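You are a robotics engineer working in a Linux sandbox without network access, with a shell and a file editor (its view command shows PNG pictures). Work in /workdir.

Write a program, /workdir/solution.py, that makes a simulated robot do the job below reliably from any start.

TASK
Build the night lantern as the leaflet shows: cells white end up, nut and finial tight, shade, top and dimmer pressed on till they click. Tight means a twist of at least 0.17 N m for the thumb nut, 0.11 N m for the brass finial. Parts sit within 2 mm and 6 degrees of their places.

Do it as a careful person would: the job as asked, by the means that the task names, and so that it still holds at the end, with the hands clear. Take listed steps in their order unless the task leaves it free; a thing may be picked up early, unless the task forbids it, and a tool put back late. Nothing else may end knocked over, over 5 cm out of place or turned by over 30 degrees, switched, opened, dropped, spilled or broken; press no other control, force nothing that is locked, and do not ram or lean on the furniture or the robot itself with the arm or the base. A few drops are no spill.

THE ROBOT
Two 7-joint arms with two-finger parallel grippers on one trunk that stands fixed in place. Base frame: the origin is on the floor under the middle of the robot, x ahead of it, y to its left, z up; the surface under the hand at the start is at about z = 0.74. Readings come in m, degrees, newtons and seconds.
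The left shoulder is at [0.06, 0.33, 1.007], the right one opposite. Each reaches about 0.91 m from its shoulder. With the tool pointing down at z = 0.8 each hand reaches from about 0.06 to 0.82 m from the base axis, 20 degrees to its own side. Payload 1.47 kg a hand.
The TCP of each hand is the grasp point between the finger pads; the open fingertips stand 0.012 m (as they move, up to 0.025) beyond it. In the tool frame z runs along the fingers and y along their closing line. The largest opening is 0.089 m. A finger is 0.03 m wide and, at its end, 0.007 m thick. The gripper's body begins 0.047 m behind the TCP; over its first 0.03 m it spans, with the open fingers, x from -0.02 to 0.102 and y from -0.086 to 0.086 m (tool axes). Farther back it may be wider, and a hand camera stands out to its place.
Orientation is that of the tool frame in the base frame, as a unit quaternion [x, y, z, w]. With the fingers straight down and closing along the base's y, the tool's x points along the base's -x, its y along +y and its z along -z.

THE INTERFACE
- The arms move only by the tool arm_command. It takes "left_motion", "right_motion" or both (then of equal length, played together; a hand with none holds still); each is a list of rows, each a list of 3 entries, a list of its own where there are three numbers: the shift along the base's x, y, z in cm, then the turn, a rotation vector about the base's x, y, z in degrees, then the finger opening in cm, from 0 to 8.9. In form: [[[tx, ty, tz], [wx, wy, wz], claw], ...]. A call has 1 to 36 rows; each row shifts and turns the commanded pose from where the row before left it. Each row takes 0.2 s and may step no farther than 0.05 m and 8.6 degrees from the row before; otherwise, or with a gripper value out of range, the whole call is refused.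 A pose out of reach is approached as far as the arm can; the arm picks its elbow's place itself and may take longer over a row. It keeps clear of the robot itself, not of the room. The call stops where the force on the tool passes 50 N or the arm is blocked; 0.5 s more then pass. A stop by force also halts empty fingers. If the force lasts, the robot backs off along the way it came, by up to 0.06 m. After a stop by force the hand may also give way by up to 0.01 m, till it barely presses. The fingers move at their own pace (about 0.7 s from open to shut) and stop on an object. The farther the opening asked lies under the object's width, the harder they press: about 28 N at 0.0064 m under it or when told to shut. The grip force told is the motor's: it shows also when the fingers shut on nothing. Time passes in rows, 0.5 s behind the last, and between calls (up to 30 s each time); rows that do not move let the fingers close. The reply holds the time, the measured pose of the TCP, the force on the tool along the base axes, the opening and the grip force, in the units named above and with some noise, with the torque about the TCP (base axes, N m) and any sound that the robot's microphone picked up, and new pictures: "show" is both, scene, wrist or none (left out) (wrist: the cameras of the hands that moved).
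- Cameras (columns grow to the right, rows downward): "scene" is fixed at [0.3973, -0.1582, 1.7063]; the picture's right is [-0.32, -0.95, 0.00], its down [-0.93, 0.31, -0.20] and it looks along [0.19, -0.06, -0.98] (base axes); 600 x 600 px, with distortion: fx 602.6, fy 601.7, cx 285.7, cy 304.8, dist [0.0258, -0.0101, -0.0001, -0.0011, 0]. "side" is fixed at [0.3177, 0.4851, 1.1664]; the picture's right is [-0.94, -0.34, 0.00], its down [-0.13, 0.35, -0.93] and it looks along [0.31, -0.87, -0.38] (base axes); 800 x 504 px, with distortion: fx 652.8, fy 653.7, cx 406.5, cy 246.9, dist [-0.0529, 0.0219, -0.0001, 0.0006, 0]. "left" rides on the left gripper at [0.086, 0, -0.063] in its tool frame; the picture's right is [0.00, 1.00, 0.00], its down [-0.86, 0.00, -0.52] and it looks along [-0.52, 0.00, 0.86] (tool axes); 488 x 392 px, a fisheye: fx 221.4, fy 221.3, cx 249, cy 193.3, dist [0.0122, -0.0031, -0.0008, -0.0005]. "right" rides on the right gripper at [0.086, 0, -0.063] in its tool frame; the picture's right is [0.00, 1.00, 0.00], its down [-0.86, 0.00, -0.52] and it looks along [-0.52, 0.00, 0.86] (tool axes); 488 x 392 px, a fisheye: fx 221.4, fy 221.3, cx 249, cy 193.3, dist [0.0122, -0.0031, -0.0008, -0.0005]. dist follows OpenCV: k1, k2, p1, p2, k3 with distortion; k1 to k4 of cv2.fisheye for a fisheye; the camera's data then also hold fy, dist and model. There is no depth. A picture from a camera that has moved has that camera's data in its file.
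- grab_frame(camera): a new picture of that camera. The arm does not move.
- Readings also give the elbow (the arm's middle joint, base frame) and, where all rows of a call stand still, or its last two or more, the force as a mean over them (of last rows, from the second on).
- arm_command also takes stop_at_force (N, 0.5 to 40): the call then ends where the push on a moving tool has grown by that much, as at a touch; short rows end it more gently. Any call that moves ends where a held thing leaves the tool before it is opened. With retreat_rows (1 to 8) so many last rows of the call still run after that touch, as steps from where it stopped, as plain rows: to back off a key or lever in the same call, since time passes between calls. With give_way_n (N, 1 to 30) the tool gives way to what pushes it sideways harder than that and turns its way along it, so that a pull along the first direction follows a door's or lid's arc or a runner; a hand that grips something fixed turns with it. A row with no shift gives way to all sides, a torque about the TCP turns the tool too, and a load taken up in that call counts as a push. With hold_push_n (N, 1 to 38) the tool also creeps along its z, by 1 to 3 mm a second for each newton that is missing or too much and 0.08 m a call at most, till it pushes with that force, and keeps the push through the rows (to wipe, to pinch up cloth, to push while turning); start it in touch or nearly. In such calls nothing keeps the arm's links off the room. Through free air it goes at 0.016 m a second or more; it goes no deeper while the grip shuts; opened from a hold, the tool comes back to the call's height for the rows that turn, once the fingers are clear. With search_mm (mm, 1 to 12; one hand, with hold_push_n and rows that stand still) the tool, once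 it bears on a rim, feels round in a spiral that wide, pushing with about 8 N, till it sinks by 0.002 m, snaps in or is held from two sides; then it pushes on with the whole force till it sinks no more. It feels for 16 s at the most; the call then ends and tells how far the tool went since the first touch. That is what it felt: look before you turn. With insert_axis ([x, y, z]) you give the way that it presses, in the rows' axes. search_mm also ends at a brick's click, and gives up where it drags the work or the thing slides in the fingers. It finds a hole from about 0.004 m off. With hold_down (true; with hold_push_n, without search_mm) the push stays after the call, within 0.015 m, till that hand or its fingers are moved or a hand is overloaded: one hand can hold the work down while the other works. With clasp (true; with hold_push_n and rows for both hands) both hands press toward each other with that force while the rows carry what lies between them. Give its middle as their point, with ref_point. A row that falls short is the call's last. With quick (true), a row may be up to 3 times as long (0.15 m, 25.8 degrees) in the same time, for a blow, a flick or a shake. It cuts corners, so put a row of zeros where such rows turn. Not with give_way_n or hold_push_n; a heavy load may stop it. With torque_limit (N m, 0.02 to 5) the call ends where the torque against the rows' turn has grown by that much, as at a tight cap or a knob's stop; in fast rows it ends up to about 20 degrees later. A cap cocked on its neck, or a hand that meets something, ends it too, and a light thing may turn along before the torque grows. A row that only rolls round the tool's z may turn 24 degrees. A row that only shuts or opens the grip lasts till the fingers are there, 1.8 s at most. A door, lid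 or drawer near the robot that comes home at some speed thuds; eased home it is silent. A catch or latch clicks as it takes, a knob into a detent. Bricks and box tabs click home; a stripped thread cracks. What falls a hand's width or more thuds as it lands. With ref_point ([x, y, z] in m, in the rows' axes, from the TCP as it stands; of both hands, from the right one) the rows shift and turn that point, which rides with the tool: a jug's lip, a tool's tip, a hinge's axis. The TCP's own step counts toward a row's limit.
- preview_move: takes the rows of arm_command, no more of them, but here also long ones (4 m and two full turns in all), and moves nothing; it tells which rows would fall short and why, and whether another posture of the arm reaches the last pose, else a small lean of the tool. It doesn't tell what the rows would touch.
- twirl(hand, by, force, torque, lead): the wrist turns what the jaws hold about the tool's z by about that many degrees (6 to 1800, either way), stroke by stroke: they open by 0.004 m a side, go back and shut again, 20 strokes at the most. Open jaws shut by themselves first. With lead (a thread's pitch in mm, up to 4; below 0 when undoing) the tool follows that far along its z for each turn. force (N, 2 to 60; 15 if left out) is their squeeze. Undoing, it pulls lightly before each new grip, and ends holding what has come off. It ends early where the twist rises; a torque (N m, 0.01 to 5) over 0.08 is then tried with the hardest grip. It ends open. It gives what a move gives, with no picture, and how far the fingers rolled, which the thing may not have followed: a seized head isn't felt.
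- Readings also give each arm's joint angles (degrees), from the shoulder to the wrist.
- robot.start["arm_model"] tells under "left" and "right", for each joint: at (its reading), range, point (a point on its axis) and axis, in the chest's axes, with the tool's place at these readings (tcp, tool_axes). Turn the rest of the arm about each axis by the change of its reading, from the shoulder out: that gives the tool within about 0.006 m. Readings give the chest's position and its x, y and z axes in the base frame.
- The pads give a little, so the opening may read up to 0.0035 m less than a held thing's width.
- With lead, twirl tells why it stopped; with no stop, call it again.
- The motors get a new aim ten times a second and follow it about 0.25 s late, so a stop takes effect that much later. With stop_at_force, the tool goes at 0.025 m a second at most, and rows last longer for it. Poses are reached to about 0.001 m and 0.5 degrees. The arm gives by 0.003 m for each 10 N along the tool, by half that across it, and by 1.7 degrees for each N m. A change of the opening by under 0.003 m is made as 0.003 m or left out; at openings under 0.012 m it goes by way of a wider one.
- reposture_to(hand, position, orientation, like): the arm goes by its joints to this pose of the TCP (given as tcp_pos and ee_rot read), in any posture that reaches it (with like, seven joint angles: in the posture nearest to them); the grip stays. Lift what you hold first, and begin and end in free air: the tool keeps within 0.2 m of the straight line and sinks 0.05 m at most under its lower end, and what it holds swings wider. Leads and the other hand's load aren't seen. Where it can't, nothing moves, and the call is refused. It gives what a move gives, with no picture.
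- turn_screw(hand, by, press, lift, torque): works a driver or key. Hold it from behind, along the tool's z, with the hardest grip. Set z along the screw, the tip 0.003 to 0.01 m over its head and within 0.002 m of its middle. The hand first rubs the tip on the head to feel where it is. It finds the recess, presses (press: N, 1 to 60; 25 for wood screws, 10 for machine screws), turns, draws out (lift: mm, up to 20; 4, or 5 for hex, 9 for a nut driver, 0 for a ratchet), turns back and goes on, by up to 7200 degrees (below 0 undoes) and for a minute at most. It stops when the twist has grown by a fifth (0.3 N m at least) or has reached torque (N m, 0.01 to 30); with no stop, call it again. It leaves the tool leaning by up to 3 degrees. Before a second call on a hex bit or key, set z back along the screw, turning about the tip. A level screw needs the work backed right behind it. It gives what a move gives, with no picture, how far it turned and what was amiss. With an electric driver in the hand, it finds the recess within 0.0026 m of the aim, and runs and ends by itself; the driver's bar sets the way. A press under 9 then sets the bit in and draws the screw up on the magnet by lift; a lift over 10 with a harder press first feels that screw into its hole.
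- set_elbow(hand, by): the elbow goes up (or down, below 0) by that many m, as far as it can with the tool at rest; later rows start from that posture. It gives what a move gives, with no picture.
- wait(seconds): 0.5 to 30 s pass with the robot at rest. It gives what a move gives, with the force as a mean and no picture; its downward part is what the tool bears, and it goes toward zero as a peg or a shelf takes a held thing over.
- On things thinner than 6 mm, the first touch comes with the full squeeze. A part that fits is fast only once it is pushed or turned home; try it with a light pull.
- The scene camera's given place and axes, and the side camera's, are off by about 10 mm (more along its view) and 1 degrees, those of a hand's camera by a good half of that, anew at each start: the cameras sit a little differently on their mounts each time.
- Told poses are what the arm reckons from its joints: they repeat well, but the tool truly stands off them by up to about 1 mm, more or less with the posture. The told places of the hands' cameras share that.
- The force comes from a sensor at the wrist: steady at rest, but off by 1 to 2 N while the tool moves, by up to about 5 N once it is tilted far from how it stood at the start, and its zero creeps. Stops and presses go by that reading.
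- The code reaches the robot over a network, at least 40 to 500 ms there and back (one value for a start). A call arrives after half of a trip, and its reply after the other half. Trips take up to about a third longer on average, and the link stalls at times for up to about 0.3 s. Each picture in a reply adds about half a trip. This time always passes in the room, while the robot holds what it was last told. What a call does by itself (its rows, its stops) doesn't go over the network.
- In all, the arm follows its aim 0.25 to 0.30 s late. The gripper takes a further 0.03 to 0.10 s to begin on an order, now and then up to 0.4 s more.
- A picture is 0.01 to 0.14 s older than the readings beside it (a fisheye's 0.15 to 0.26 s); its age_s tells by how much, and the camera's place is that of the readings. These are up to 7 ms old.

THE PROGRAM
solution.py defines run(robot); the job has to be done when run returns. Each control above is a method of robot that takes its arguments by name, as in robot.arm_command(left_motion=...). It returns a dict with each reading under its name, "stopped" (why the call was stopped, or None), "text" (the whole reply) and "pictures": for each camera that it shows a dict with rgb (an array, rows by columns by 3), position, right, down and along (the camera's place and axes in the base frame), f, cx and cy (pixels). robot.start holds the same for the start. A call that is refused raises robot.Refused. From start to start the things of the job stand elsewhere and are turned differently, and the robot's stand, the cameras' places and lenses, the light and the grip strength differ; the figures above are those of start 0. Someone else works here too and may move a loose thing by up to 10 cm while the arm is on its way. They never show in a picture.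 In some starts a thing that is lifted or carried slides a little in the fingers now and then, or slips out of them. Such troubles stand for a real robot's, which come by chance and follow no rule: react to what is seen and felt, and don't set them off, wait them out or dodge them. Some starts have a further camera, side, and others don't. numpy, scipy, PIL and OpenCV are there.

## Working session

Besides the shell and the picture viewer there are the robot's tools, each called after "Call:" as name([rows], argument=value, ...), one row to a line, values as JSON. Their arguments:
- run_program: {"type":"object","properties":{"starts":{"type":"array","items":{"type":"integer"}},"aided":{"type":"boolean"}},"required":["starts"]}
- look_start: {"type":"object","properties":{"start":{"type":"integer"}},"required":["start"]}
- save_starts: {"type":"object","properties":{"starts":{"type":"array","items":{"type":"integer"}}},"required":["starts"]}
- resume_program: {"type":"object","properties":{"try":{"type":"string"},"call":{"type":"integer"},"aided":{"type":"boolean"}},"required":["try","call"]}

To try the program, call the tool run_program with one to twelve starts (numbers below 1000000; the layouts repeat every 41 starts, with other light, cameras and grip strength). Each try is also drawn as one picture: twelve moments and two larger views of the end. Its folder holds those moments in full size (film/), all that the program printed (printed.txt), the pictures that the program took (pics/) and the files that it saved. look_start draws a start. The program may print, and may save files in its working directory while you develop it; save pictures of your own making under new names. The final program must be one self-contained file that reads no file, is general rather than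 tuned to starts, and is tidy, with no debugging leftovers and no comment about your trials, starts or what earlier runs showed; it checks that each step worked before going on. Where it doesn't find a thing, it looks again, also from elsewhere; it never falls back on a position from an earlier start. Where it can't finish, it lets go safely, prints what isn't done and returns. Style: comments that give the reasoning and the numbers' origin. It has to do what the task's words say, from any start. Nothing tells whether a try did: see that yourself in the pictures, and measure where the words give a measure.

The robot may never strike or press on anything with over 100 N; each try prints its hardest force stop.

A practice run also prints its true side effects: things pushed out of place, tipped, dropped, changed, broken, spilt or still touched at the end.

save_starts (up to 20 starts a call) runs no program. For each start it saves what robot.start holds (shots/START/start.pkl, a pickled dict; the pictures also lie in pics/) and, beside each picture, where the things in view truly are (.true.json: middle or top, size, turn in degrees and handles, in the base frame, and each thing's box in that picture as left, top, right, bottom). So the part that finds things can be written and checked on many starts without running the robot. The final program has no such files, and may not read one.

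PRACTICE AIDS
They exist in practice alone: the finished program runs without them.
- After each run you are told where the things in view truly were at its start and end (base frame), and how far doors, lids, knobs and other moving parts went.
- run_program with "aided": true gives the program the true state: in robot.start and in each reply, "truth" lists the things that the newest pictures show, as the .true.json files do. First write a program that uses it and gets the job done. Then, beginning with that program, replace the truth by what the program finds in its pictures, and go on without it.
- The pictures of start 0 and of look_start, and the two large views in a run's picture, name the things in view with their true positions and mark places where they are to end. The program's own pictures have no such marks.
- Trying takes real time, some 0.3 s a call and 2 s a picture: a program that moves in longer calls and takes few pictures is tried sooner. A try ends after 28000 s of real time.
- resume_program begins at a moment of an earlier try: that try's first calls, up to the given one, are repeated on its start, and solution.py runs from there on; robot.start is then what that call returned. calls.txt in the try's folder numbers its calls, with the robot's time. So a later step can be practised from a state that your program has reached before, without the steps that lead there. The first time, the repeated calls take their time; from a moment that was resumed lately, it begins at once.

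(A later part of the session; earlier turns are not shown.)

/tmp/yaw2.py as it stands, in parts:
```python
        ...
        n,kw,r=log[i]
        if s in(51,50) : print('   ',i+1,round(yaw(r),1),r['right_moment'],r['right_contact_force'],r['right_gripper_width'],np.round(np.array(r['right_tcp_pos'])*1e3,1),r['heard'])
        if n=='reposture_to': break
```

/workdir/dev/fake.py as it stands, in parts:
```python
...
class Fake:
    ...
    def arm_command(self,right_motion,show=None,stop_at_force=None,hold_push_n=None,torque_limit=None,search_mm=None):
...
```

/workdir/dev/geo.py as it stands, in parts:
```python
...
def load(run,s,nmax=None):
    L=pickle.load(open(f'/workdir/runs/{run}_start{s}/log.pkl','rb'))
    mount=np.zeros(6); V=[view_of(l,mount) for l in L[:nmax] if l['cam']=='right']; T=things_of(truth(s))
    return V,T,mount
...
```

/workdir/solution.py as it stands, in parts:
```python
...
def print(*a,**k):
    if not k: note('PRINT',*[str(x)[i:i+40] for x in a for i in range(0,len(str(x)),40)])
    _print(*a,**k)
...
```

```bash
cd /workdir; sed -i "s/r\['heard'\]/r.get('heard')/" /tmp/yaw2.py; python3 /tmp/yaw2.py; ls runs/022_start21 runs/022_start21/pics | head -20; cat shots/0/*/*.true.json 2>/dev/null | head -30; ls shots/0
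```

```text
15 nut true change - hand 4 foot 11 stroke total 1995.96 [(41, 24.8), (41, 24.8), (41, 24.8), (41, 24.8), (41, 24.8), (41, 24.8), (41, 24.8), (41, 24.5), (41, 23.2)]
45 nut true change - hand -15 foot -30 stroke total 2003.14 [(23, 23.1), (23, 23.1), (23, 23.1), (23, 23.1), (23, 23.1), (23, 23.1), (23, 23.1), (23, 23.1), (23, 23.1), (23, 23.1)]
50 nut true change - hand -3 foot -13 stroke total 2003.76 [(14, 24.0), (14, 23.2), (14, 23.2), (15, 23.2), (15, 23.2), (15, 23.2), (15, 23.2), (15, 23.2), (15, 23.2)]
    250 35.7 [-0.01, -0.1, -0.07] [0.0, 0.4, 0.0] 0.0232 [ 566.2 -213.9  849.8] None
    251 35.7 [0.08, -0.08, 0.0] [-0.5, -0.4, 0.0] 0.0312 [ 566.2 -213.9  849.8] None
    252 35.7 [0.07, -0.08, -0.01] [-0.5, -0.3, -0.1] 0.0312 [ 566.2 -213.9  849.8] None
    253 126.1 [-0.02, -0.18, -0.02] [-1.1, 0.2, -0.1] 0.0312 [ 566.3 -213.4  850.2] None
    254 125.7 [0.03, -0.19, 0.0] [-1.2, -0.1, -0.3] 0.0312 [ 566.3 -214.9  849.5] None
    255 125.7 [0.03, -0.18, 0.01] [1.3, 1.2, -0.4] 0.0232 [ 566.8 -214.4  849.5] None
    256 122.9 [-0.02, -0.13, 0.09] [0.6, -0.1, 3.1] 0.0232 [ 566.7 -214.5  849.4] None
    257 119.7 [-0.01, -0.14, 0.14] [-2.0, 0.3, 5.3] 0.0232 [ 566.7 -214.5  849.4] None
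    258 117.1 [0.01, -0.14, 0.13] [-0.5, 0.3, 2.8] 0.0232 [ 566.6 -214.5  849.4] None
    259 114.0 [0.09, -0.04, 0.15] [1.1, -0.4, 0.0] 0.0232 [ 566.7 -214.5  849.3] None
    260 111.1 [0.02, -0.19, 0.22] [-2.8, -0.4, 3.2] 0.0232 [ 566.7 -214.5  849.3] None
    261 108.3 [0.1, -0.05, 0.23] [-2.9, -0.6, 3.8] 0.0232 [ 566.6 -214.5  849.3] None
    262 105.1 [0.02, -0.19, 0.29] [-1.6, -0.1, 3.0] 0.0232 [ 566.6 -214.6  849.3] None
    263 104.8 [0.06, -0.09, 0.09] [0.0, 0.0, -0.2] 0.0232 [ 566.6 -214.5  849.3] None
    264 104.7 [-0.01, -0.15, -0.01] [-0.9, 0.1, -0.2] 0.0315 [ 566.6 -214.6  849.3] None
    265 104.8 [-0.02, -0.09, 0.0] [-0.5, 0.2, -0.7] 0.0315 [ 566. -214.  878.] None
    266 104.7 [-0.01, -0.08, -0.01] [-0.4, 0.1, -0.3] 0.0495 [ 565.8 -214.5  877.3] None
    267 105.0 [-0.01, -0.12, -0.01] [-0.7, 0.2, -0.4] 0.0495 [ 697.9 -362.   838.2] None
51 nut true change - hand 4 foot 1 stroke total 2002.44 [(15, 23.2), (15, 23.2), (15, 23.2), (15, 23.2), (15, 23.2), (15, 23.2), (15, 23.2), (15, 23.2), (15, 23.2)]
    256 52.9 [-0.05, -0.01, -0.05] [-1.0, 0.1, 0.9] 0.0232 [ 489.6 -123.2  849.7] None
    257 53.0 [0.01, -0.04, 0.01] [-0.2, 0.0, 0.2] 0.0313 [ 489.6 -123.2  849.7] None
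    258 52.9 [0.0, 0.01, 0.01] [0.1, 0.0, 0.0] 0.0313 [ 489.5 -123.3  849.5] None
    259 143.1 [-0.03, -0.01, 0.0] [0.0, 0.2, 0.1] 0.0313 [ 489.7 -123.4  849.9] None
    260 142.8 [0.02, 0.03, 0.01] [0.3, -0.2, 0.0] 0.0313 [ 490.2 -122.4  850. ] None
    261 142.8 [0.0, 0.01, 0.02] [-0.7, -1.1, 0.4] 0.0232 [ 490.3 -122.9  850. ] None
    262 140.0 [0.06, 0.1, 0.08] [-0.7, -0.8, 2.8] 0.0232 [ 490.3 -123.   850. ] None
    263 137.1 [0.02, -0.01, 0.07] [-0.8, -0.8, 3.0] 0.0232 [ 490.3 -123.   850. ] None
    264 133.9 [-0.05, 0.03, 0.1] [-0.3, -0.7, 2.8] 0.0232 [ 490.3 -123.   850. ] None
    265 130.9 [-0.01, -0.07, 0.09] [-0.1, 0.1, 0.2] 0.0232 [ 490.3 -123.   850. ] None
    266 127.9 [-0.02, 0.01, 0.1] [-2.2, -0.7, 5.3] 0.0232 [ 490.3 -123.   850. ] None
    267 124.9 [-0.02, -0.09, 0.1] [-0.3, 0.0, 0.2] 0.0232 [ 490.3 -123.   850. ] None
    268 122.1 [0.0, -0.01, 0.12] [-1.0, -0.5, 2.6] 0.0232 [ 490.3 -123.   849.9] None
    269 119.1 [-0.01, 0.0, 0.1] [-1.1, -0.3, 3.1] 0.0232 [ 490.3 -123.   849.9] None
    270 116.1 [-0.04, 0.03, 0.11] [-0.9, -0.2, 3.1] 0.0232 [ 490.3 -123.   849.9] None
    271 113.0 [-0.06, 0.0, 0.12] [-1.1, 0.0, 2.8] 0.0232 [ 490.2 -123.   849.9] None
    272 110.0 [-0.02, -0.01, 0.13] [-0.8, -0.3, 3.0] 0.0232 [ 490.2 -123.   849.9] None
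    273 107.1 [-0.01, 0.02, 0.11] [0.0, -0.3, 0.6] 0.0232 [ 490.2 -123.   849.9] None
    274 104.0 [-0.01, 0.01, 0.18] [-1.0, -0.4, 2.5] 0.0232 [ 490.2 -123.   849.9] None
    275 101.2 [0.01, 0.04, 0.14] [-3.1, -1.8, 4.0] 0.0232 [ 490.3 -123.   849.9] None
    276 98.2 [0.0, 0.04, 0.18] [-1.3, -1.2, 3.2] 0.0232 [ 490.3 -123.   849.9] None
    277 95.2 [0.0, -0.01, 0.13] [-0.2, -0.2, 0.7] 0.0232 [ 490.2 -123.   849.9] None
    278 92.3 [0.03, 0.0, 0.21] [-1.2, -0.4, 2.6] 0.0232 [ 490.2 -123.   849.8] None
    279 89.1 [-0.03, 0.0, 0.17] [-2.0, -1.5, 0.7] 0.0232 [ 490.3 -123.   849.8] None
    280 86.2 [0.05, 0.02, 0.14] [-0.9, -1.4, 2.7] 0.0232 [ 490.2 -123.   849.8] None
    281 83.4 [0.02, 0.02, 0.17] [-0.8, -0.8, 2.7] 0.0232 [ 490.2 -123.   849.8] None
    282 80.3 [-0.05, 0.02, 0.16] [-1.1, -0.3, 2.9] 0.0232 [ 490.2 -122.9  849.8] None
    283 77.2 [-0.05, -0.02, 0.17] [0.0, 0.1, 0.2] 0.0232 [ 490.2 -122.9  849.8] None
    284 74.2 [-0.05, 0.0, 0.19] [-1.4, -0.2, 2.9] 0.0232 [ 490.2 -122.9  849.8] None
    285 71.2 [0.0, 0.01, 0.18] [0.1, 0.1, 0.7] 0.0232 [ 490.2 -122.9  849.8] None
    286 68.2 [-0.05, 0.01, 0.22] [-0.3, -0.2, 3.0] 0.0232 [ 490.2 -122.9  849.8] None
    287 65.5 [-0.05, -0.05, 0.28] [0.9, 0.0, 0.5] 0.0232 [ 490.2 -122.9  849.7] None
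    288 64.7 [-0.04, -0.06, 0.01] [-0.3, 0.3, 0.1] 0.0316 [ 490.1 -122.9  849.7] None
    289 64.8 [-0.04, 0.04, 0.01] [0.3, 0.3, 0.3] 0.0316 [ 489.8 -122.3  877.8] None
    290 64.8 [-0.01, 0.03, 0.01] [0.2, 0.1, 0.3] 0.0496 [ 489.9 -122.3  877.3] None
    291 70.5 [-0.01, 0.04, 0.02] [0.3, 0.1, 0.1] 0.0496 [ 454.3 -102.5  904.1] None
64 nut true change - hand 19 foot -2 stroke total 2014.03 [(5, 24.8), (5, 24.8), (5, 24.8), (5, 24.4), (5, 23.2), (6, 23.2), (6, 23.2), (6, 23.2), (6, 23.2), (6, 23.7)]
67 nut true change - hand -5 foot -15 stroke total 2007.26 [(16, 23.2), (16, 23.2), (16, 23.2), (16, 23.2), (16, 23.2), (16, 23.2), (16, 23.2), (16, 23.2), (16, 23.2)]
68 nut true change - hand 14 foot -7 stroke total 2013.8 [(5, 24.8), (5, 24.8), (5, 24.8), (5, 24.5), (5, 23.2), (5, 23.2), (5, 23.2), (5, 23.2), (5, 23.2)]
runs/022_start21:
calls.txt
film
film.png
printed.txt
solution.py
{"time_s": 0.0, "things": [{"name": "lantern foot", "centre": [0.614, -0.27, 0.783], "size": [0.112, 0.112, 0.087], "yaw": -105.0, "tilt": 0, "foot_top_z": [0.74, 0.827], "box": [112, 169, 153, 213]}, {"name": "green cell", "centre": [0.458, -0.032, 0.765], "size": [0.014, 0.014, 0.05], "yaw": 168.0, "tilt": 0, "foot_top_z": [0.74, 0.79], "box": [215, 117, 227, 130]}, {"name": "green cell", "centre": [0.757, -0.073, 0.765], "size": [0.014, 0.014, 0.05], "yaw": 27.0, "tilt": 0, "foot_top_z": [0.74, 0.79], "box": [210, 235, 218, 252]}, {"name": "green cell", "centre": [0.714, -0.406, 0.765], "size": [0.014, 0.014, 0.05], "yaw": 47.0, "tilt": 0, "foot_top_z": [0.74, 0.79], "box": [93, 218, 107, 234]}, {"name": "battery barrel", "centre": [0.415, -0.163, 0.766], "size": [0.054, 0.054, 0.052], "yaw": 163.0, "tilt": 0, "foot_top_z": [0.74, 0.792], "box": [133, 89, 172, 123]}, {"name": "brass collar",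 "centre": [0.628, -0.132, 0.746], "size": [0.06, 0.06, 0.012], "yaw": 92.0, "tilt": 0, "foot_top_z": [0.74, 0.752], "box": [172, 183, 198, 208]}, {"name": "light plate", "centre": [0.528, -0.086, 0.747], "size": [0.054, 0.054, 0.014], "yaw": 132.0, "tilt": 0, "foot_top_z": [0.74, 0.754], "box": [185, 142, 213, 167]}, {"name": "amber filter", "centre": [0.596, -0.414, 0.757], "size": [0.038, 0.038, 0.034], "yaw": -159.0, "tilt": 0, "foot_top_z": [0.74, 0.774], "box": [76, 178, 94, 198]}, {"name": "thumb nut", "centre": [0.491, -0.322, 0.748], "size": [0.025, 0.025, 0.016], "yaw": 175.0, "tilt": 0, "foot_top_z": [0.74, 0.756], "box": [95, 140, 107, 153]}, {"name": "lantern shade", "centre": [0.677, -0.465, 0.766], "size": [0.054, 0.054, 0.052], "yaw": 4.0, "tilt": 0, "foot_top_z": [0.74, 0.792], "box": [69, 201, 93, 227]}, {"name": "lantern top", "centre": [0.754, -0.3, 0.753], "size": [0.05, 0.05, 0.026], "yaw": 81.0, "tilt": 0, "foot_top_z": [0.74, 0.766], "box": [128, 227, 146, 244]}, {"name": "brass finial", "centre": [0.438, -0.298, 0.754], "size": [0.025, 0.025, 0.028], "yaw": 63.0, "tilt": 0, "foot_top_z": [0.74, 0.768], "box": [96, 116, 111, 130]}, {"name": "dimmer cap", "centre": [0.753, -0.19, 0.747], "size": [0.017, 0.017, 0.015], "yaw": -52.0, "tilt": 0, "foot_top_z": [0.74, 0.755]}, {"name": "anchor winch", "centre": [0.525, 0.115, 0.747], "size": [0.014, 0.026, 0.014], "yaw": -90.0, "tilt": 0, "foot_top_z": [0.74, 0.754], "box": [292, 146, 301, 159]}, {"name": "foremast", "centre": [0.625, 0.115, 0.771], "size": [0.016, 0.026, 0.062], "yaw": -90.0, "tilt": 0, "foot_top_z": [0.74, 0.802], "box": [289, 191, 297, 210]}, {"name": "deck crane", "centre": [0.525, 0.2, 0.755], "size": [0.051, 0.018, 0.03], "yaw": -90.0, "tilt": 0, "foot_top_z": [0.74, 0.77], "box":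 [326, 148, 348, 160]}]}{"time_s": 0.0, "things": [{"name": "lantern foot", "centre": [0.614, -0.27, 0.783], "size": [0.112, 0.112, 0.087], "yaw": -105.0, "tilt": 0, "foot_top_z": [0.74, 0.827], "box": [254, 192, 301, 237]}, {"name": "green cell", "centre": [0.458, -0.032, 0.765], "size": [0.014, 0.014, 0.05], "yaw": 168.0, "tilt": 0, "foot_top_z": [0.74, 0.79], "box": [377, 153, 393, 167]}, {"name": "green cell", "centre": [0.757, -0.073, 0.765], "size": [0.014, 0.014, 0.05], "yaw": 27.0, "tilt": 0, "foot_top_z": [0.74, 0.79]}, {"name": "green cell", "centre": [0.714, -0.406, 0.765], "size": [0.014, 0.014, 0.05], "yaw": 47.0, "tilt": 0, "foot_top_z": [0.74, 0.79], "box": [219, 240, 226, 257]}, {"name": "battery barrel", "centre": [0.415, -0.163, 0.766], "size": [0.054, 0.054, 0.052], "yaw": 163.0, "tilt": 0, "foot_top_z": [0.74, 0.792], "box": [321, 120, 356, 154]}, {"name": "brass collar", "centre": [0.628, -0.132, 0.746], "size": [0.06, 0.06, 0.012], "yaw": 92.0, "tilt": 0, "foot_top_z": [0.74, 0.752], "box": [318, 205, 342, 228]}, {"name": "light plate", "centre": [0.528, -0.086, 0.747], "size": [0.054, 0.054, 0.014], "yaw": 132.0, "tilt": 0, "foot_top_z": [0.74, 0.754], "box": [344, 172, 366, 193]}, {"name": "amber filter", "centre": [0.596, -0.414, 0.757], "size": [0.038, 0.038, 0.034], "yaw": -159.0, "tilt": 0, "foot_top_z": [0.74, 0.774], "box": [207, 198, 225, 220]}, {"name": "thumb nut", "centre": [0.491, -0.322, 0.748], "size": [0.025, 0.025, 0.016], "yaw": 175.0, "tilt": 0, "foot_top_z": [0.74, 0.756], "box": [252, 160, 263, 173]}, {"name": "lantern shade", "centre": [0.677, -0.465, 0.766], "size": [0.054, 0.054, 0.052], "yaw": 4.0, "tilt": 0, "foot_top_z": [0.74, 0.792], "box": [187, 222, 210, 252]}, {"name": "lantern top", "centre": [0.754, -0.3, 0.753], "size":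 [0.05, 0.05, 0.026], "yaw": 81.0, "tilt": 0, "foot_top_z": [0.74, 0.766], "box": [254, 247, 272, 262]}, {"name": "brass finial", "centre": [0.438, -0.298, 0.754], "size": [0.025, 0.025, 0.028], "yaw": 63.0, "tilt": 0, "foot_top_z": [0.74, 0.768], "box": [264, 137, 277, 150]}, {"name": "dimmer cap", "centre": [0.753, -0.19, 0.747], "size": [0.017, 0.017, 0.015], "yaw": -52.0, "tilt": 0, "foot_top_z": [0.74, 0.755]}, {"name": "anchor winch", "centre": [0.525, 0.115, 0.747], "size": [0.014, 0.026, 0.014], "yaw": -90.0, "tilt": 0, "foot_top_z": [0.74, 0.754], "box": [413, 179, 421, 188]}, {"name": "foremast", "centre": [0.625, 0.115, 0.771], "size": [0.016, 0.026, 0.062], "yaw": -90.0, "tilt": 0, "foot_top_z": [0.74, 0.802], "box": [400, 210, 416, 227]}, {"name": "deck crane", "centre": [0.525, 0.2, 0.755], "size": [0.051, 0.018, 0.03], "yaw": -90.0, "tilt": 0, "foot_top_z": [0.74, 0.77], "box": [434, 181, 444, 189]}]}{"time_s": 0.0, "things": [{"name": "lantern foot", "centre": [0.614, -0.27, 0.783], "size": [0.112, 0.112, 0.087], "yaw": -105.0, "tilt": 0, "foot_top_z": [0.74, 0.827], "box": [263, 238, 332, 306]}, {"name": "green cell", "centre": [0.458, -0.032, 0.765], "size": [0.014, 0.014, 0.05], "yaw": 168.0, "tilt": 0, "foot_top_z": [0.74, 0.79], "box": [175, 403, 189, 413]}, {"name": "green cell", "centre": [0.757, -0.073, 0.765], "size": [0.014, 0.014, 0.05], "yaw": 27.0, "tilt": 0, "foot_top_z": [0.74, 0.79], "box": [148, 214, 163, 233]}, {"name": "green cell", "centre": [0.714, -0.406, 0.765], "size": [0.014, 0.014, 0.05], "yaw": 47.0, "tilt": 0, "foot_top_z": [0.74, 0.79], "box": [350, 179, 363, 198]}, {"name": "battery barrel", "centre": [0.415, -0.163, 0.766], "size": [0.054, 0.054, 0.052], "yaw": 163.0, "tilt": 0, "foot_top_z": [0.74, 0.792], "box": [254, 390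, 289, 427]}, {"name": "brass collar", "centre": [0.628, -0.132, 0.746], "size": [0.06, 0.06, 0.012], "yaw": 92.0, "tilt": 0, "foot_top_z": [0.74, 0.752], "box": [195, 270, 233, 307]}, {"name": "light plate", "centre": [0.528, -0.086, 0.747], "size": [0.054, 0.054, 0.014], "yaw": 132.0, "tilt": 0, "foot_top_z": [0.74, 0.754], "box": [187, 338, 222, 373]}, {"name": "amber filter", "centre": [0.596, -0.414, 0.757], "size": [0.038, 0.038, 0.034], "yaw": -159.0, "tilt": 0, "foot_top_z": [0.74, 0.774], "box": [371, 239, 398, 268]}, {"name": "thumb nut", "centre": [0.491, -0.322, 0.748], "size": [0.025, 0.025, 0.016], "yaw": 175.0, "tilt": 0, "foot_top_z": [0.74, 0.756], "box": [344, 324, 360, 341]}, {"name": "lantern shade", "centre": [0.677, -0.465, 0.766], "size": [0.054, 0.054, 0.052], "yaw": 4.0, "tilt": 0, "foot_top_z": [0.74, 0.792], "box": [379, 179, 416, 219]}, {"name": "lantern top", "centre": [0.754, -0.3, 0.753], "size": [0.05, 0.05, 0.026], "yaw": 81.0, "tilt": 0, "foot_top_z": [0.74, 0.766], "box": [273, 174, 303, 203]}, {"name": "brass finial", "centre": [0.438, -0.298, 0.754], "size": [0.025, 0.025, 0.028], "yaw": 63.0, "tilt": 0, "foot_top_z": [0.74, 0.768], "box": [341, 360, 358, 376]}, {"name": "dimmer cap", "centre": [0.753, -0.19, 0.747], "size": [0.017, 0.017, 0.015], "yaw": -52.0, "tilt": 0, "foot_top_z": [0.74, 0.755], "box": [220, 202, 231, 215]}, {"name": "anchor winch", "centre": [0.525, 0.115, 0.747], "size": [0.014, 0.026, 0.014], "yaw": -90.0, "tilt": 0, "foot_top_z": [0.74, 0.754]}, {"name": "foremast", "centre": [0.625, 0.115, 0.771], "size": [0.016, 0.026, 0.062], "yaw": -90.0, "tilt": 0, "foot_top_z": [0.74, 0.802], "box": [51, 324, 72, 344]}, {"name": "deck crane", "centre": [0.525, 0.2, 0.755], "size": [0.051, 0.018, 0.03], "yaw": -90.0, "tilt":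 0, "foot_top_z": [0.74, 0.77]}]}{"time_s": 0.0, "things": [{"name": "lantern foot", "centre": [0.614, -0.27, 0.783], "size": [0.112, 0.112, 0.087], "yaw": -105.0, "tilt": 0, "foot_top_z": [0.74, 0.827], "box": [348, 260, 429, 337]}, {"name": "green cell", "centre": [0.458, -0.032, 0.765], "size": [0.014, 0.014, 0.05], "yaw": 168.0, "tilt": 0, "foot_top_z": [0.74, 0.79], "box": [439, 403, 456, 452]}, {"name": "green cell", "centre": [0.757, -0.073, 0.765], "size": [0.014, 0.014, 0.05], "yaw": 27.0, "tilt": 0, "foot_top_z": [0.74, 0.79], "box": [210, 331, 226, 372]}, {"name": "green cell", "centre": [0.714, -0.406, 0.765], "size": [0.014, 0.014, 0.05], "yaw": 47.0, "tilt": 0, "foot_top_z": [0.74, 0.79], "box": [357, 241, 366, 272]}, {"name": "battery barrel", "centre": [0.415, -0.163, 0.766], "size": [0.054, 0.054, 0.052], "yaw": 163.0, "tilt": 0, "foot_top_z": [0.74, 0.792], "box": [491, 338, 543, 401]}, {"name": "brass collar", "centre": [0.628, -0.132, 0.746], "size": [0.06, 0.06, 0.012], "yaw": 92.0, "tilt": 0, "foot_top_z": [0.74, 0.752], "box": [312, 344, 361, 379]}, {"name": "light plate", "centre": [0.528, -0.086, 0.747], "size": [0.054, 0.054, 0.014], "yaw": 132.0, "tilt": 0, "foot_top_z": [0.74, 0.754], "box": [376, 382, 424, 418]}, {"name": "amber filter", "centre": [0.596, -0.414, 0.757], "size": [0.038, 0.038, 0.034], "yaw": -159.0, "tilt": 0, "foot_top_z": [0.74, 0.774], "box": [421, 255, 445, 285]}, {"name": "thumb nut", "centre": [0.491, -0.322, 0.748], "size": [0.025, 0.025, 0.016], "yaw": 175.0, "tilt": 0, "foot_top_z": [0.74, 0.756], "box": [475, 302, 493, 319]}, {"name": "lantern shade", "centre": [0.677, -0.465, 0.766], "size": [0.054, 0.054, 0.052], "yaw": 4.0, "tilt": 0, "foot_top_z": [0.74, 0.792], "box": [380, 227, 412, 267]}, {"name": "lantern top",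 "centre": [0.754, -0.3, 0.753], "size": [0.05, 0.05, 0.026], "yaw": 81.0, "tilt": 0, "foot_top_z": [0.74, 0.766], "box": [292, 277, 326, 299]}, {"name": "brass finial", "centre": [0.438, -0.298, 0.754], "size": [0.025, 0.025, 0.028], "yaw": 63.0, "tilt": 0, "foot_top_z": [0.74, 0.768], "box": [509, 310, 528, 334]}, {"name": "dimmer cap", "centre": [0.753, -0.19, 0.747], "size": [0.017, 0.017, 0.015], "yaw": -52.0, "tilt": 0, "foot_top_z": [0.74, 0.755], "box": [265, 314, 278, 329]}, {"name": "anchor winch", "centre": [0.525, 0.115, 0.747], "size": [0.014, 0.026, 0.014], "yaw": -90.0, "tilt": 0, "foot_top_z": [0.74, 0.754]}, {"name": "foremast", "centre": [0.625, 0.115, 0.771], "size": [0.016, 0.026, 0.062], "yaw": -90.0, "tilt": 0, "foot_top_z": [0.74, 0.802], "box": [202, 447, 233, 510]}, {"name": "deck crane", "centre": [0.525, 0.2, 0.755], "size": [0.051, 0.018, 0.03], "yaw": -90.0, "tilt": 0, "foot_top_z": [0.74, 0.77]}]}pics
start.pklls: cannot access 'runs/022_start21/pics': No such file or directory
```

```bash
cd /workdir; cp solution.py /tmp/sol_024.py; cat > dev/y2.py <<'E'
import numpy as np
from scipy.spatial.transform import Rotation as Rot
PLAN=[(2,6),(6,10),(10,14),(14,14)]
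def run(robot):
    r=robot.start
    yaw=lambda r: np.degrees(np.arctan2(*Rot.from_quat(r['right_ee_rot']).as_matrix()[[1,0],0]))
    y0=yaw(r); base={}
    def show(t,r):
        T={x['name'].split()[-1]:x for x in (r.get('truth') or []) if x['name'].split()[-1] in('finial','top','shade','plate','foot','nut')} if isinstance(r.get('truth'),list) else {x['name'].split()[-1]:x for x in (r.get('truth') or {}).get('things',[]) if x['name'].split()[-1] in('finial','top','shade','plate','foot','nut')}
        for k,x in T.items(): base.setdefault(k,x['yaw'])
        print(t,round((y0-yaw(r)+90)%360-90,1),r['right_moment'],r['right_contact_force'],round(r['right_gripper_width']*1e3,1),round(r['right_tcp_pos'][2]*1e3,1),{k:round((base[k]-x['yaw']+90)%360-90) for k,x in sorted(T.items())},(r.get('stopped') or '')[:30],r.get('heard') or '',flush=True)
    still=[[0,0,0],[0,0,0],0]
    r=robot.arm_command(right_motion=[still],show='wrist'); show('start',r)
    for push,n in PLAN:
        r=robot.arm_command(right_motion=[still]*3,hold_push_n=push); show(f'push {push}',r)
        for i in range(n):
            r=robot.arm_command(right_motion=[[[0,0,0],[0,0,-3],0],still],hold_push_n=push,**({'show':'wrist'} if i%2 else {})); show(i,r)
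E
cp dev/y2.py solution.py; sed -n 414,418p runs/024_start50/calls.txt
```

```text
414 965.1 s arm_command
415 966.4 s arm_command
416 967.9 s arm_command
417 969.5 s arm_command
418 970.9 s arm_command
```

Call:
resume_program(try="024_start50", call=416, aided=true)

```text
start 50: the program ran to its end; ended at 1030 s after 49 calls; force stops 0; side effects: lamp finial is still touched; picture: runs/025_start50/film.png
truly, at the start (base frame, m): lantern foot middle [0.568, -0.214, 0.783], turned -88.0 degrees; green cell middle [0.356, -0.042, 0.765], turned 18.0 degrees; green cell middle [0.474, -0.068, 0.765], turned 111.0 degrees; green cell middle [0.617, -0.3, 0.765], turned -158.0 degrees; battery barrel middle [0.564, -0.035, 0.766], turned -153.0 degrees; brass collar middle [0.37, -0.127, 0.746], turned -44.0 degrees; light plate middle [0.467, 0.046, 0.747], turned 112.0 degrees; amber filter middle [0.674, -0.28, 0.757], turned -88.0 degrees; thumb nut middle [0.458, -0.284, 0.748], turned -91.0 degrees; lantern shade middle [0.603, -0.407, 0.766], turned -80.0 degrees; lantern top middle [0.49, -0.491, 0.753], turned 144.0 degrees; brass finial middle [0.559, -0.338, 0.754], turned -70.0 degrees; dimmer cap middle [0.47, -0.209, 0.747], turned 83.0 degrees; foremast middle [0.575, 0.115, 0.771], turned -90.0 degrees; anchor winch middle [0.475, 0.115, 0.747], turned -90.0 degrees; deck crane middle [0.475, 0.2, 0.755], turned -90.0 degrees
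truly, at the end (base frame, m): lantern foot middle [0.568, -0.213, 0.783], turned -84.0 degrees; green cell middle [0.58, -0.212, 0.781], turned 176.0 degrees; green cell middle [0.56, -0.204, 0.781], turned -122.0 degrees; green cell middle [0.563, -0.225, 0.781], turned -32.0 degrees; battery barrel middle [0.568, -0.214, 0.782], turned 16.0 degrees; brass collar middle [0.567, -0.213, 0.762], turned -42.0 degrees; light plate middle [0.568, -0.213, 0.815], turned 113.0 degrees; amber filter middle [0.568, -0.213, 0.834], turned -85.0 degrees; thumb nut middle [0.568, -0.213, 0.825], turned 87.0 degrees; lantern shade middle [0.568, -0.213, 0.843], turned -104.0 degrees; lantern top middle [0.568, -0.213, 0.876], turned 125.0 degrees; brass finial middle [0.568, -0.213, 0.895], turned 101.0 degrees; dimmer cap middle [0.525, -0.218, 0.764], turned 177.0 degrees; lantern leaflet middle [0.888, -0.223, 0.873], turned -92.0 degrees; foremast middle [0.575, 0.115, 0.771], turned -90.0 degrees; anchor winch middle [0.475, 0.115, 0.747], turned -90.0 degrees
top': 60}  
10 80.7 [-0.03, 0.07, 0.06] [-5.7, 0.2, 11.3] 24.8 917.8 {'finial': 75, 'foot': 0, 'nut': 1, 'plate': 0, 'shade': 8, 'top': 63}  
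11 83.7 [-0.01, 0.07, 0.05] [-4.2, 0.1, 9.7] 24.8 917.7 {'finial': 77, 'foot': 0, 'nut': 1, 'plate': 0, 'shade': 8, 'top': 66}  
12 86.8 [-0.04, 0.03, 0.06] [-4.7, 0.3, 9.9] 24.8 917.7 {'finial': 80, 'foot': 0, 'nut': 1, 'plate': 0, 'shade': 8, 'top': 68}  
13 89.7 [0.01, 0.03, 0.07] [-4.6, 0.4, 9.2] 24.8 917.6 {'finial': 82, 'foot': 0, 'nut': 1, 'plate': 0, 'shade': 8, 'top': 71}  
push 14 89.7 [0.01, 0.13, 0.05] [-7.4, 0.4, 14.9] 24.8 917.5 {'finial': 82, 'foot': 1, 'nut': 1, 'plate': 1, 'shade': 8, 'top': 71}  pop
0 92.9 [0.04, 0.16, 0.07] [-5.8, 0.3, 13.7] 24.8 917.5 {'finial': 85, 'foot': 1, 'nut': 1, 'plate': 1, 'shade': 9, 'top': 73}  
1 95.7 [0.0, 0.08, 0.05] [-6.3, 0.3, 13.6] 24.8 917.4 {'finial': 88, 'foot': 1, 'nut': 1, 'plate': 1, 'shade': 10, 'top': 76}  
2 98.9 [0.0, 0.07, 0.05] [-6.2, 0.0, 13.5] 24.8 917.4 {'finial': 90, 'foot': 1, 'nut': 1, 'plate': 1, 'shade': 11, 'top': 79}  
3 101.8 [0.04, 0.0, 0.07] [-6.3, -0.2, 13.5] 24.8 917.2 {'finial': 93, 'foot': 1, 'nut': 1, 'plate': 1, 'shade': 11, 'top': 81}  
4 104.6 [0.04, 0.04, 0.07] [-5.5, 1.0, 13.2] 24.8 917.1 {'finial': 95, 'foot': 1, 'nut': 1, 'plate': 1, 'shade': 11, 'top': 83}  
5 107.5 [0.07, 0.03, 0.06] [-6.3, 1.3, 14.9] 24.8 917.0 {'finial': 98, 'foot': 1, 'nut': 1, 'plate': 1, 'shade': 13, 'top': 86}  
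6 110.7 [0.05, -0.07, 0.05] [-6.5, 1.9, 13.7] 24.8 916.9 {'finial': 100, 'foot': 1, 'nut': 1, 'plate': 1, 'shade': 14, 'top': 89}  
7 113.7 [0.1, -0.01, 0.07] [-4.0, -0.1, 12.2] 24.8 916.7 {'finial': 102, 'foot': 1, 'nut': 1, 'plate': 1, 'shade': 14, 'top': 90}  
8 116.8 [0.08, -0.12, 0.05] [-4.5, 1.5, 12.5] 24.8 916.4 {'finial': 104, 'foot': 1, 'nut': 1, 'plate': 1, 'shade': 14, 'top': 92}  
9 119.7 [0.06, -0.03, 0.07] [-4.6, 1.4, 13.7] 24.8 916.1 {'finial': 106, 'foot': 1, 'nut': 1, 'plate': 1, 'shade': 15, 'top': 94}  
10 122.7 [0.03, -0.01, 0.06] [-6.2, 1.8, 14.1] 24.8 915.8 {'finial': 107, 'foot': 1, 'nut': 1, 'plate': 1, 'shade': 15, 'top': 96}  
11 125.7 [-0.03, -0.01, 0.06] [-4.5, 2.0, 14.2] 24.8 915.4 {'finial': 109, 'foot': 1, 'nut': 1, 'plate': 1, 'shade': 15, 'top': 97}  
12 128.6 [0.0, -0.05, 0.06] [-3.6, 2.1, 12.4] 24.8 915.1 {'finial': 110, 'foot': 1, 'nut': 1, 'plate': 1, 'shade': 15, 'top': 98}  
13 131.5 [0.02, -0.03, 0.07] [-3.9, 1.5, 13.4] 24.5 914.8 {'finial': 111, 'foot': 1, 'nut': 1, 'plate': 1, 'shade': 16, 'top': 100}
```

```bash
cd /workdir; cat runs/025_start50/printed.txt | sed "s/'//g" | cut -c1-170 | head -36
```

```text
start 0.0 [0.01, -0.1, 0.0] [-1.0, -0.4, -0.1] 24.8 918.7 {finial: 0, foot: 0, nut: 0, plate: 0, shade: 0, top: 0}  
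push 2 -0.0 [0.0, -0.04, 0.01] [-2.5, -0.4, 4.0] 24.8 918.7 {finial: 0, foot: 0, nut: 0, plate: 0, shade: 0, top: 0}  
0 2.7 [0.09, -0.05, 0.06] [-1.6, -0.8, 2.1] 24.8 918.7 {finial: 3, foot: 0, nut: 0, plate: 0, shade: 1, top: 2}  
1 5.8 [0.05, -0.06, 0.05] [-1.6, -0.4, 2.4] 24.8 918.7 {finial: 6, foot: 0, nut: 0, plate: 0, shade: 2, top: 5}  
2 8.7 [0.04, -0.02, 0.06] [-1.3, -0.2, 2.4] 24.8 918.7 {finial: 9, foot: 0, nut: 0, plate: 0, shade: 3, top: 8}  
3 11.8 [0.05, 0.01, 0.06] [-0.9, -0.5, 2.1] 24.8 918.7 {finial: 12, foot: 0, nut: 0, plate: 0, shade: 4, top: 11}  
4 14.9 [0.03, -0.04, 0.05] [-1.4, -0.6, 2.4] 24.8 918.7 {finial: 15, foot: 0, nut: 0, plate: 0, shade: 4, top: 13}  
5 17.6 [0.05, -0.04, 0.06] [-0.4, -0.1, 0.2] 24.8 918.7 {finial: 18, foot: 0, nut: 0, plate: 0, shade: 4, top: 15}  
push 6 17.6 [0.02, 0.06, 0.04] [-3.0, -0.3, 6.1] 24.8 918.6 {finial: 18, foot: 0, nut: 0, plate: 0, shade: 4, top: 15}  
0 20.7 [-0.04, -0.04, 0.06] [-3.3, 0.3, 5.7] 24.8 918.6 {finial: 21, foot: 0, nut: 0, plate: 0, shade: 5, top: 17}  
1 23.7 [-0.08, -0.03, 0.06] [-3.4, -1.4, 5.8] 24.8 918.6 {finial: 23, foot: 0, nut: 0, plate: 0, shade: 5, top: 19}  
2 27.0 [0.03, -0.04, 0.0] [-2.8, -0.8, 5.7] 24.8 918.6 {finial: 27, foot: 0, nut: 0, plate: 0, shade: 5, top: 22}  
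3 29.7 [0.05, -0.03, 0.06] [-3.8, -1.6, 6.0] 24.8 918.6 {finial: 29, foot: 0, nut: 0, plate: 0, shade: 5, top: 24}  
4 32.7 [0.03, -0.04, 0.07] [-4.1, -1.8, 5.8] 24.8 918.5 {finial: 32, foot: 0, nut: 0, plate: 0, shade: 5, top: 27}  
5 35.8 [0.01, -0.03, 0.06] [-3.8, -1.8, 5.8] 24.8 918.5 {finial: 35, foot: 0, nut: 0, plate: 0, shade: 6, top: 29}  
6 38.8 [0.02, -0.06, 0.06] [-4.0, -1.6, 5.7] 24.8 918.5 {finial: 38, foot: 0, nut: 0, plate: 0, shade: 6, top: 31}  
7 41.7 [0.01, -0.04, 0.07] [-3.6, -1.6, 6.0] 24.8 918.4 {finial: 40, foot: 0, nut: 0, plate: 0, shade: 6, top: 33}  
8 44.8 [0.01, -0.02, 0.06] [-3.6, -1.6, 5.7] 24.8 918.4 {finial: 43, foot: 0, nut: 0, plate: 0, shade: 6, top: 36}  
9 47.9 [-0.01, 0.03, 0.06] [-3.3, -1.3, 5.3] 24.8 918.4 {finial: 46, foot: 0, nut: 0, plate: 0, shade: 6, top: 38}  
push 10 47.9 [-0.02, 0.11, 0.05] [-6.2, -1.3, 11.2] 24.8 918.4 {finial: 46, foot: 0, nut: 0, plate: 0, shade: 6, top: 38}  
0 50.8 [-0.01, 0.05, 0.07] [-5.8, -1.4, 9.8] 24.8 918.4 {finial: 49, foot: 0, nut: 1, plate: 0, shade: 6, top: 40}  
1 53.7 [0.0, -0.04, 0.05] [-5.2, -0.6, 9.7] 24.8 918.3 {finial: 51, foot: 0, nut: 1, plate: 0, shade: 6, top: 42}  
2 56.5 [0.0, 0.06, 0.06] [-5.1, -0.3, 9.2] 24.8 918.2 {finial: 54, foot: 0, nut: 1, plate: 0, shade: 7, top: 44}  
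3 59.7 [-0.02, 0.06, 0.07] [-5.7, -1.3, 9.7] 24.8 918.2 {finial: 57, foot: 0, nut: 1, plate: 0, shade: 7, top: 47}  
4 62.8 [0.0, 0.04, 0.07] [-5.2, -0.3, 9.3] 24.8 918.2 {finial: 60, foot: 0, nut: 1, plate: 0, shade: 7, top: 49}  
5 65.7 [-0.05, -0.05, 0.08] [-5.4, -0.1, 9.4] 24.5 918.1 {finial: 62, foot: 0, nut: 1, plate: 0, shade: 7, top: 51}  
6 68.6 [-0.01, -0.01, 0.06] [-5.2, 0.2, 9.0] 24.5 918.1 {finial: 65, foot: 0, nut: 1, plate: 0, shade: 7, top: 53}  
7 71.6 [0.09, 0.02, 0.07] [-5.1, -0.3, 8.8] 24.8 918.0 {finial: 67, foot: 0, nut: 1, plate: 0, shade: 7, top: 55}  
8 74.8 [-0.03, 0.04, 0.07] [-5.1, -0.4, 10.1] 24.8 917.9 {finial: 70, foot: 0, nut: 1, plate: 0, shade: 7, top: 58}  
9 77.8 [-0.02, 0.08, 0.06] [-4.8, 0.0, 9.1] 24.8 917.8 {finial: 72, foot: 0, nut: 1, plate: 0, shade: 8, top: 60}  
10 80.7 [-0.03, 0.07, 0.06] [-5.7, 0.2, 11.3] 24.8 917.8 {finial: 75, foot: 0, nut: 1, plate: 0, shade: 8, top: 63}  
11 83.7 [-0.01, 0.07, 0.05] [-4.2, 0.1, 9.7] 24.8 917.7 {finial: 77, foot: 0, nut: 1, plate: 0, shade: 8, top: 66}  
12 86.8 [-0.04, 0.03, 0.06] [-4.7, 0.3, 9.9] 24.8 917.7 {finial: 80, foot: 0, nut: 1, plate: 0, shade: 8, top: 68}  
13 89.7 [0.01, 0.03, 0.07] [-4.6, 0.4, 9.2] 24.8 917.6 {finial: 82, foot: 0, nut: 1, plate: 0, shade: 8, top: 71}  
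push 14 89.7 [0.01, 0.13, 0.05] [-7.4, 0.4, 14.9] 24.8 917.5 {finial: 82, foot: 1, nut: 1, plate: 1, shade: 8, top: 71}  pop
0 92.9 [0.04, 0.16, 0.07] [-5.8, 0.3, 13.7] 24.8 917.5 {finial: 85, foot: 1, nut: 1, plate: 1, shade: 9, top: 73}  
```

```bash
cd /workdir; python3 - <<'E'
import pickle,glob,numpy as np
from scipy.spatial.transform import Rotation as Rot
yaw=lambda r: np.degrees(np.arctan2(*Rot.from_quat(r['right_ee_rot']).as_matrix()[[1,0],0]))
for run in sorted(glob.glob('runs/02[14]*/log.pkl')):
    st,log=pickle.load(open(run,'rb'))
    H=[(i+1,r['heard']) for i,(n,kw,r) in enumerate(log) if not isinstance(r,str) and r.get('heard')]
    print(run[5:16],H[:14])
E
ls start0/pics view | head -40
```

```text
021_start1/ [(116, 'snap'), (303, 'snap'), (322, 'snap')]
021_start15 [(70, 'thud'), (275, 'snap')]
021_start17 [(151, 'snap'), (332, 'snap'), (352, 'snap')]
021_start21 [(141, 'snap'), (320, 'snap'), (364, 'snap')]
021_start25 [(194, 'snap'), (346, 'snap'), (366, 'snap')]
021_start5/ [(138, 'snap'), (289, 'snap'), (308, 'snap'), (385, 'pop'), (386, 'snap')]
021_start6/ [(82, 'thud'), (200, 'snap'), (368, 'snap'), (386, 'snap')]
021_start8/ [(152, 'snap')]
024_start15 [(214, 'snap'), (367, 'snap'), (386, 'snap')]
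024_start45 [(117, 'snap'), (384, 'snap'), (403, 'snap')]
024_start50 [(142, 'snap'), (301, 'snap'), (341, 'snap')]
024_start51 [(138, 'snap'), (326, 'snap'), (346, 'snap')]
024_start64 [(113, 'snap'), (300, 'snap'), (318, 'snap'), (387, 'pop')]
024_start67 [(120, 'snap'), (379, 'snap'), (399, 'snap')]
024_start68 [(136, 'snap'), (316, 'snap'), (334, 'snap')]
start0/pics:
000_left.json
000_left.png
000_right.json
000_right.png
000_scene.json
000_scene.png
000_side.json
000_side.png

view:
a.png
b.png
s1.png
s2.png
```

```bash
cd /workdir; sed -e 's/^PLAN=.*/PLAN=[(2,30)]/' dev/y2.py > solution.py
```

```text
(no output)
```

Call:
resume_program(try="021_start21", call=276, aided=true)

```text
start 21: the program ran to its end; ended at 527 s after 32 calls; force stops 0; side effects: lamp nut is still touched; picture: runs/026_start21/film.png
truly, at the start (base frame, m): lantern foot middle [0.665, -0.158, 0.783], turned -85.0 degrees; green cell middle [0.602, 0.066, 0.765], turned 79.0 degrees; green cell middle [0.662, 0.025, 0.765], turned -34.0 degrees; green cell middle [0.633, -0.257, 0.765], turned -23.0 degrees; battery barrel middle [0.796, -0.148, 0.766], turned 73.0 degrees; brass collar middle [0.75, 0.074, 0.746], turned -89.0 degrees; light plate middle [0.475, 0.037, 0.747], turned 107.0 degrees; amber filter middle [0.582, -0.04, 0.757], turned -95.0 degrees; thumb nut middle [0.569, -0.294, 0.748], turned -7.0 degrees; lantern shade middle [0.671, -0.351, 0.766], turned -109.0 degrees; lantern top middle [0.741, -0.268, 0.753], turned -120.0 degrees; brass finial middle [0.597, -0.418, 0.754], turned 172.0 degrees; dimmer cap middle [0.548, -0.224, 0.747], turned -3.0 degrees; anchor winch middle [0.575, 0.165, 0.747], turned -90.0 degrees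; deck crane middle [0.575, 0.25, 0.755], turned -90.0 degrees; foremast middle [0.675, 0.165, 0.771], turned -90.0 degrees
truly, at the end (base frame, m): lantern foot middle [0.664, -0.158, 0.783], turned -87.0 degrees; green cell middle [0.657, -0.147, 0.781], turned -157.0 degrees; green cell middle [0.658, -0.168, 0.781], turned 90.0 degrees; green cell middle [0.676, -0.157, 0.781], turned 131.0 degrees; battery barrel middle [0.664, -0.157, 0.782], turned 68.0 degrees; brass collar middle [0.664, -0.157, 0.762], turned -92.0 degrees; light plate middle [0.664, -0.157, 0.815], turned 105.0 degrees; amber filter middle [0.582, -0.04, 0.757], turned -95.0 degrees; thumb nut middle [0.664, -0.158, 0.825], turned 21.0 degrees; lantern shade middle [0.671, -0.351, 0.766], turned -109.0 degrees; lantern top middle [0.741, -0.268, 0.753], turned -120.0 degrees; brass finial middle [0.597, -0.418, 0.754], turned 172.0 degrees; dimmer cap middle [0.621, -0.16, 0.764], turned -155.0 degrees; lantern leaflet middle [0.981, -0.088, 0.873], turned -87.0 degrees; foremast middle [0.675, 0.165, 0.771], turned -90.0 degrees; anchor winch middle [0.575, 0.165, 0.747], turned -90.0 degrees
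4.8 849.3 {'finial': 0, 'foot': 1, 'nut': 15, 'plate': 1, 'shade': 0, 'top': 0}  
11 35.6 [0.11, 0.03, 0.15] [0.9, -0.9, 0.2] 24.8 849.3 {'finial': 0, 'foot': 1, 'nut': 15, 'plate': 1, 'shade': 0, 'top': 0}  
12 38.5 [0.06, 0.03, 0.14] [-1.2, -0.9, 4.1] 24.8 849.2 {'finial': 0, 'foot': 1, 'nut': 15, 'plate': 1, 'shade': 0, 'top': 0}  
13 41.8 [0.12, -0.04, 0.07] [0.4, -1.0, 2.3] 24.8 849.1 {'finial': 0, 'foot': 1, 'nut': 15, 'plate': 1, 'shade': 0, 'top': 0}  
14 44.9 [0.06, 0.04, 0.08] [2.0, -0.4, 1.0] 24.8 849.0 {'finial': 0, 'foot': 1, 'nut': 15, 'plate': 1, 'shade': 0, 'top': 0}  
15 47.6 [0.07, 0.09, 0.05] [0.2, -0.6, 2.4] 24.5 848.9 {'finial': 0, 'foot': 1, 'nut': 15, 'plate': 1, 'shade': 0, 'top': 0}  
16 50.6 [0.08, 0.08, -0.01] [0.6, -0.7, 0.4] 24.1 848.8 {'finial': 0, 'foot': 1, 'nut': 15, 'plate': 1, 'shade': 0, 'top': 0}  
17 53.8 [0.08, 0.05, -0.06] [0.7, -0.5, 2.4] 23.5 848.8 {'finial': 0, 'foot': 1, 'nut': 15, 'plate': 1, 'shade': 0, 'top': 0}  
18 56.8 [0.05, 0.01, 0.08] [-0.4, -0.8, 2.8] 23.1 848.7 {'finial': 0, 'foot': 1, 'nut': 15, 'plate': 1, 'shade': 0, 'top': 0}  
19 59.5 [0.04, 0.01, 0.29] [1.0, -0.8, 0.8] 23.1 848.6 {'finial': 0, 'foot': 1, 'nut': 15, 'plate': 1, 'shade': 0, 'top': 0}  
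20 62.2 [0.02, 0.06, 0.33] [1.1, 1.3, 1.8] 23.5 848.6 {'finial': 0, 'foot': 2, 'nut': 17, 'plate': 2, 'shade': 0, 'top': 0}  
21 65.2 [0.22, 0.16, 0.32] [0.8, -0.1, 2.9] 24.1 848.5 {'finial': 0, 'foot': 2, 'nut': 17, 'plate': 2, 'shade': 0, 'top': 0}  
22 68.5 [0.11, 0.09, 0.26] [1.0, 0.0, 1.3] 24.1 848.4 {'finial': 0, 'foot': 2, 'nut': 17, 'plate': 2, 'shade': 0, 'top': 0}  
23 71.2 [0.09, 0.11, 0.25] [0.2, -0.3, 2.2] 24.5 848.4 {'finial': 0, 'foot': 2, 'nut': 18, 'plate': 2, 'shade': 0, 'top': 0}  
24 74.2 [0.14, 0.11, 0.23] [1.0, -0.7, 0.6] 24.5 848.3 {'finial': 0, 'foot': 2, 'nut': 18, 'plate': 2, 'shade': 0, 'top': 0}  
25 77.3 [0.08, 0.08, 0.25] [0.5, -0.6, 2.2] 24.8 848.2 {'finial': 0, 'foot': 2, 'nut': 18, 'plate': 2, 'shade': 0, 'top': 0}  
26 80.7 [0.11, 0.07, 0.21] [0.3, -0.4, 2.3] 24.8 848.1 {'finial': 0, 'foot': 2, 'nut': 18, 'plate': 2, 'shade': 0, 'top': 0}  
27 83.5 [0.04, 0.03, 0.19] [0.5, -0.4, 2.7] 24.8 848.0 {'finial': 0, 'foot': 2, 'nut': 19, 'plate': 2, 'shade': 0, 'top': 0}  
28 86.6 [0.09, 0.07, 0.17] [-0.1, -1.0, 2.5] 24.8 848.0 {'finial': 0, 'foot': 2, 'nut': 19, 'plate': 2, 'shade': 0, 'top': 0}  
29 89.5 [0.13, 0.07, 0.11] [-0.2, -1.1, 2.4] 24.8 848.0 {'finial': 0, 'foot': 2, 'nut': 19, 'plate': 2, 'shade': 0, 'top': 0}
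```

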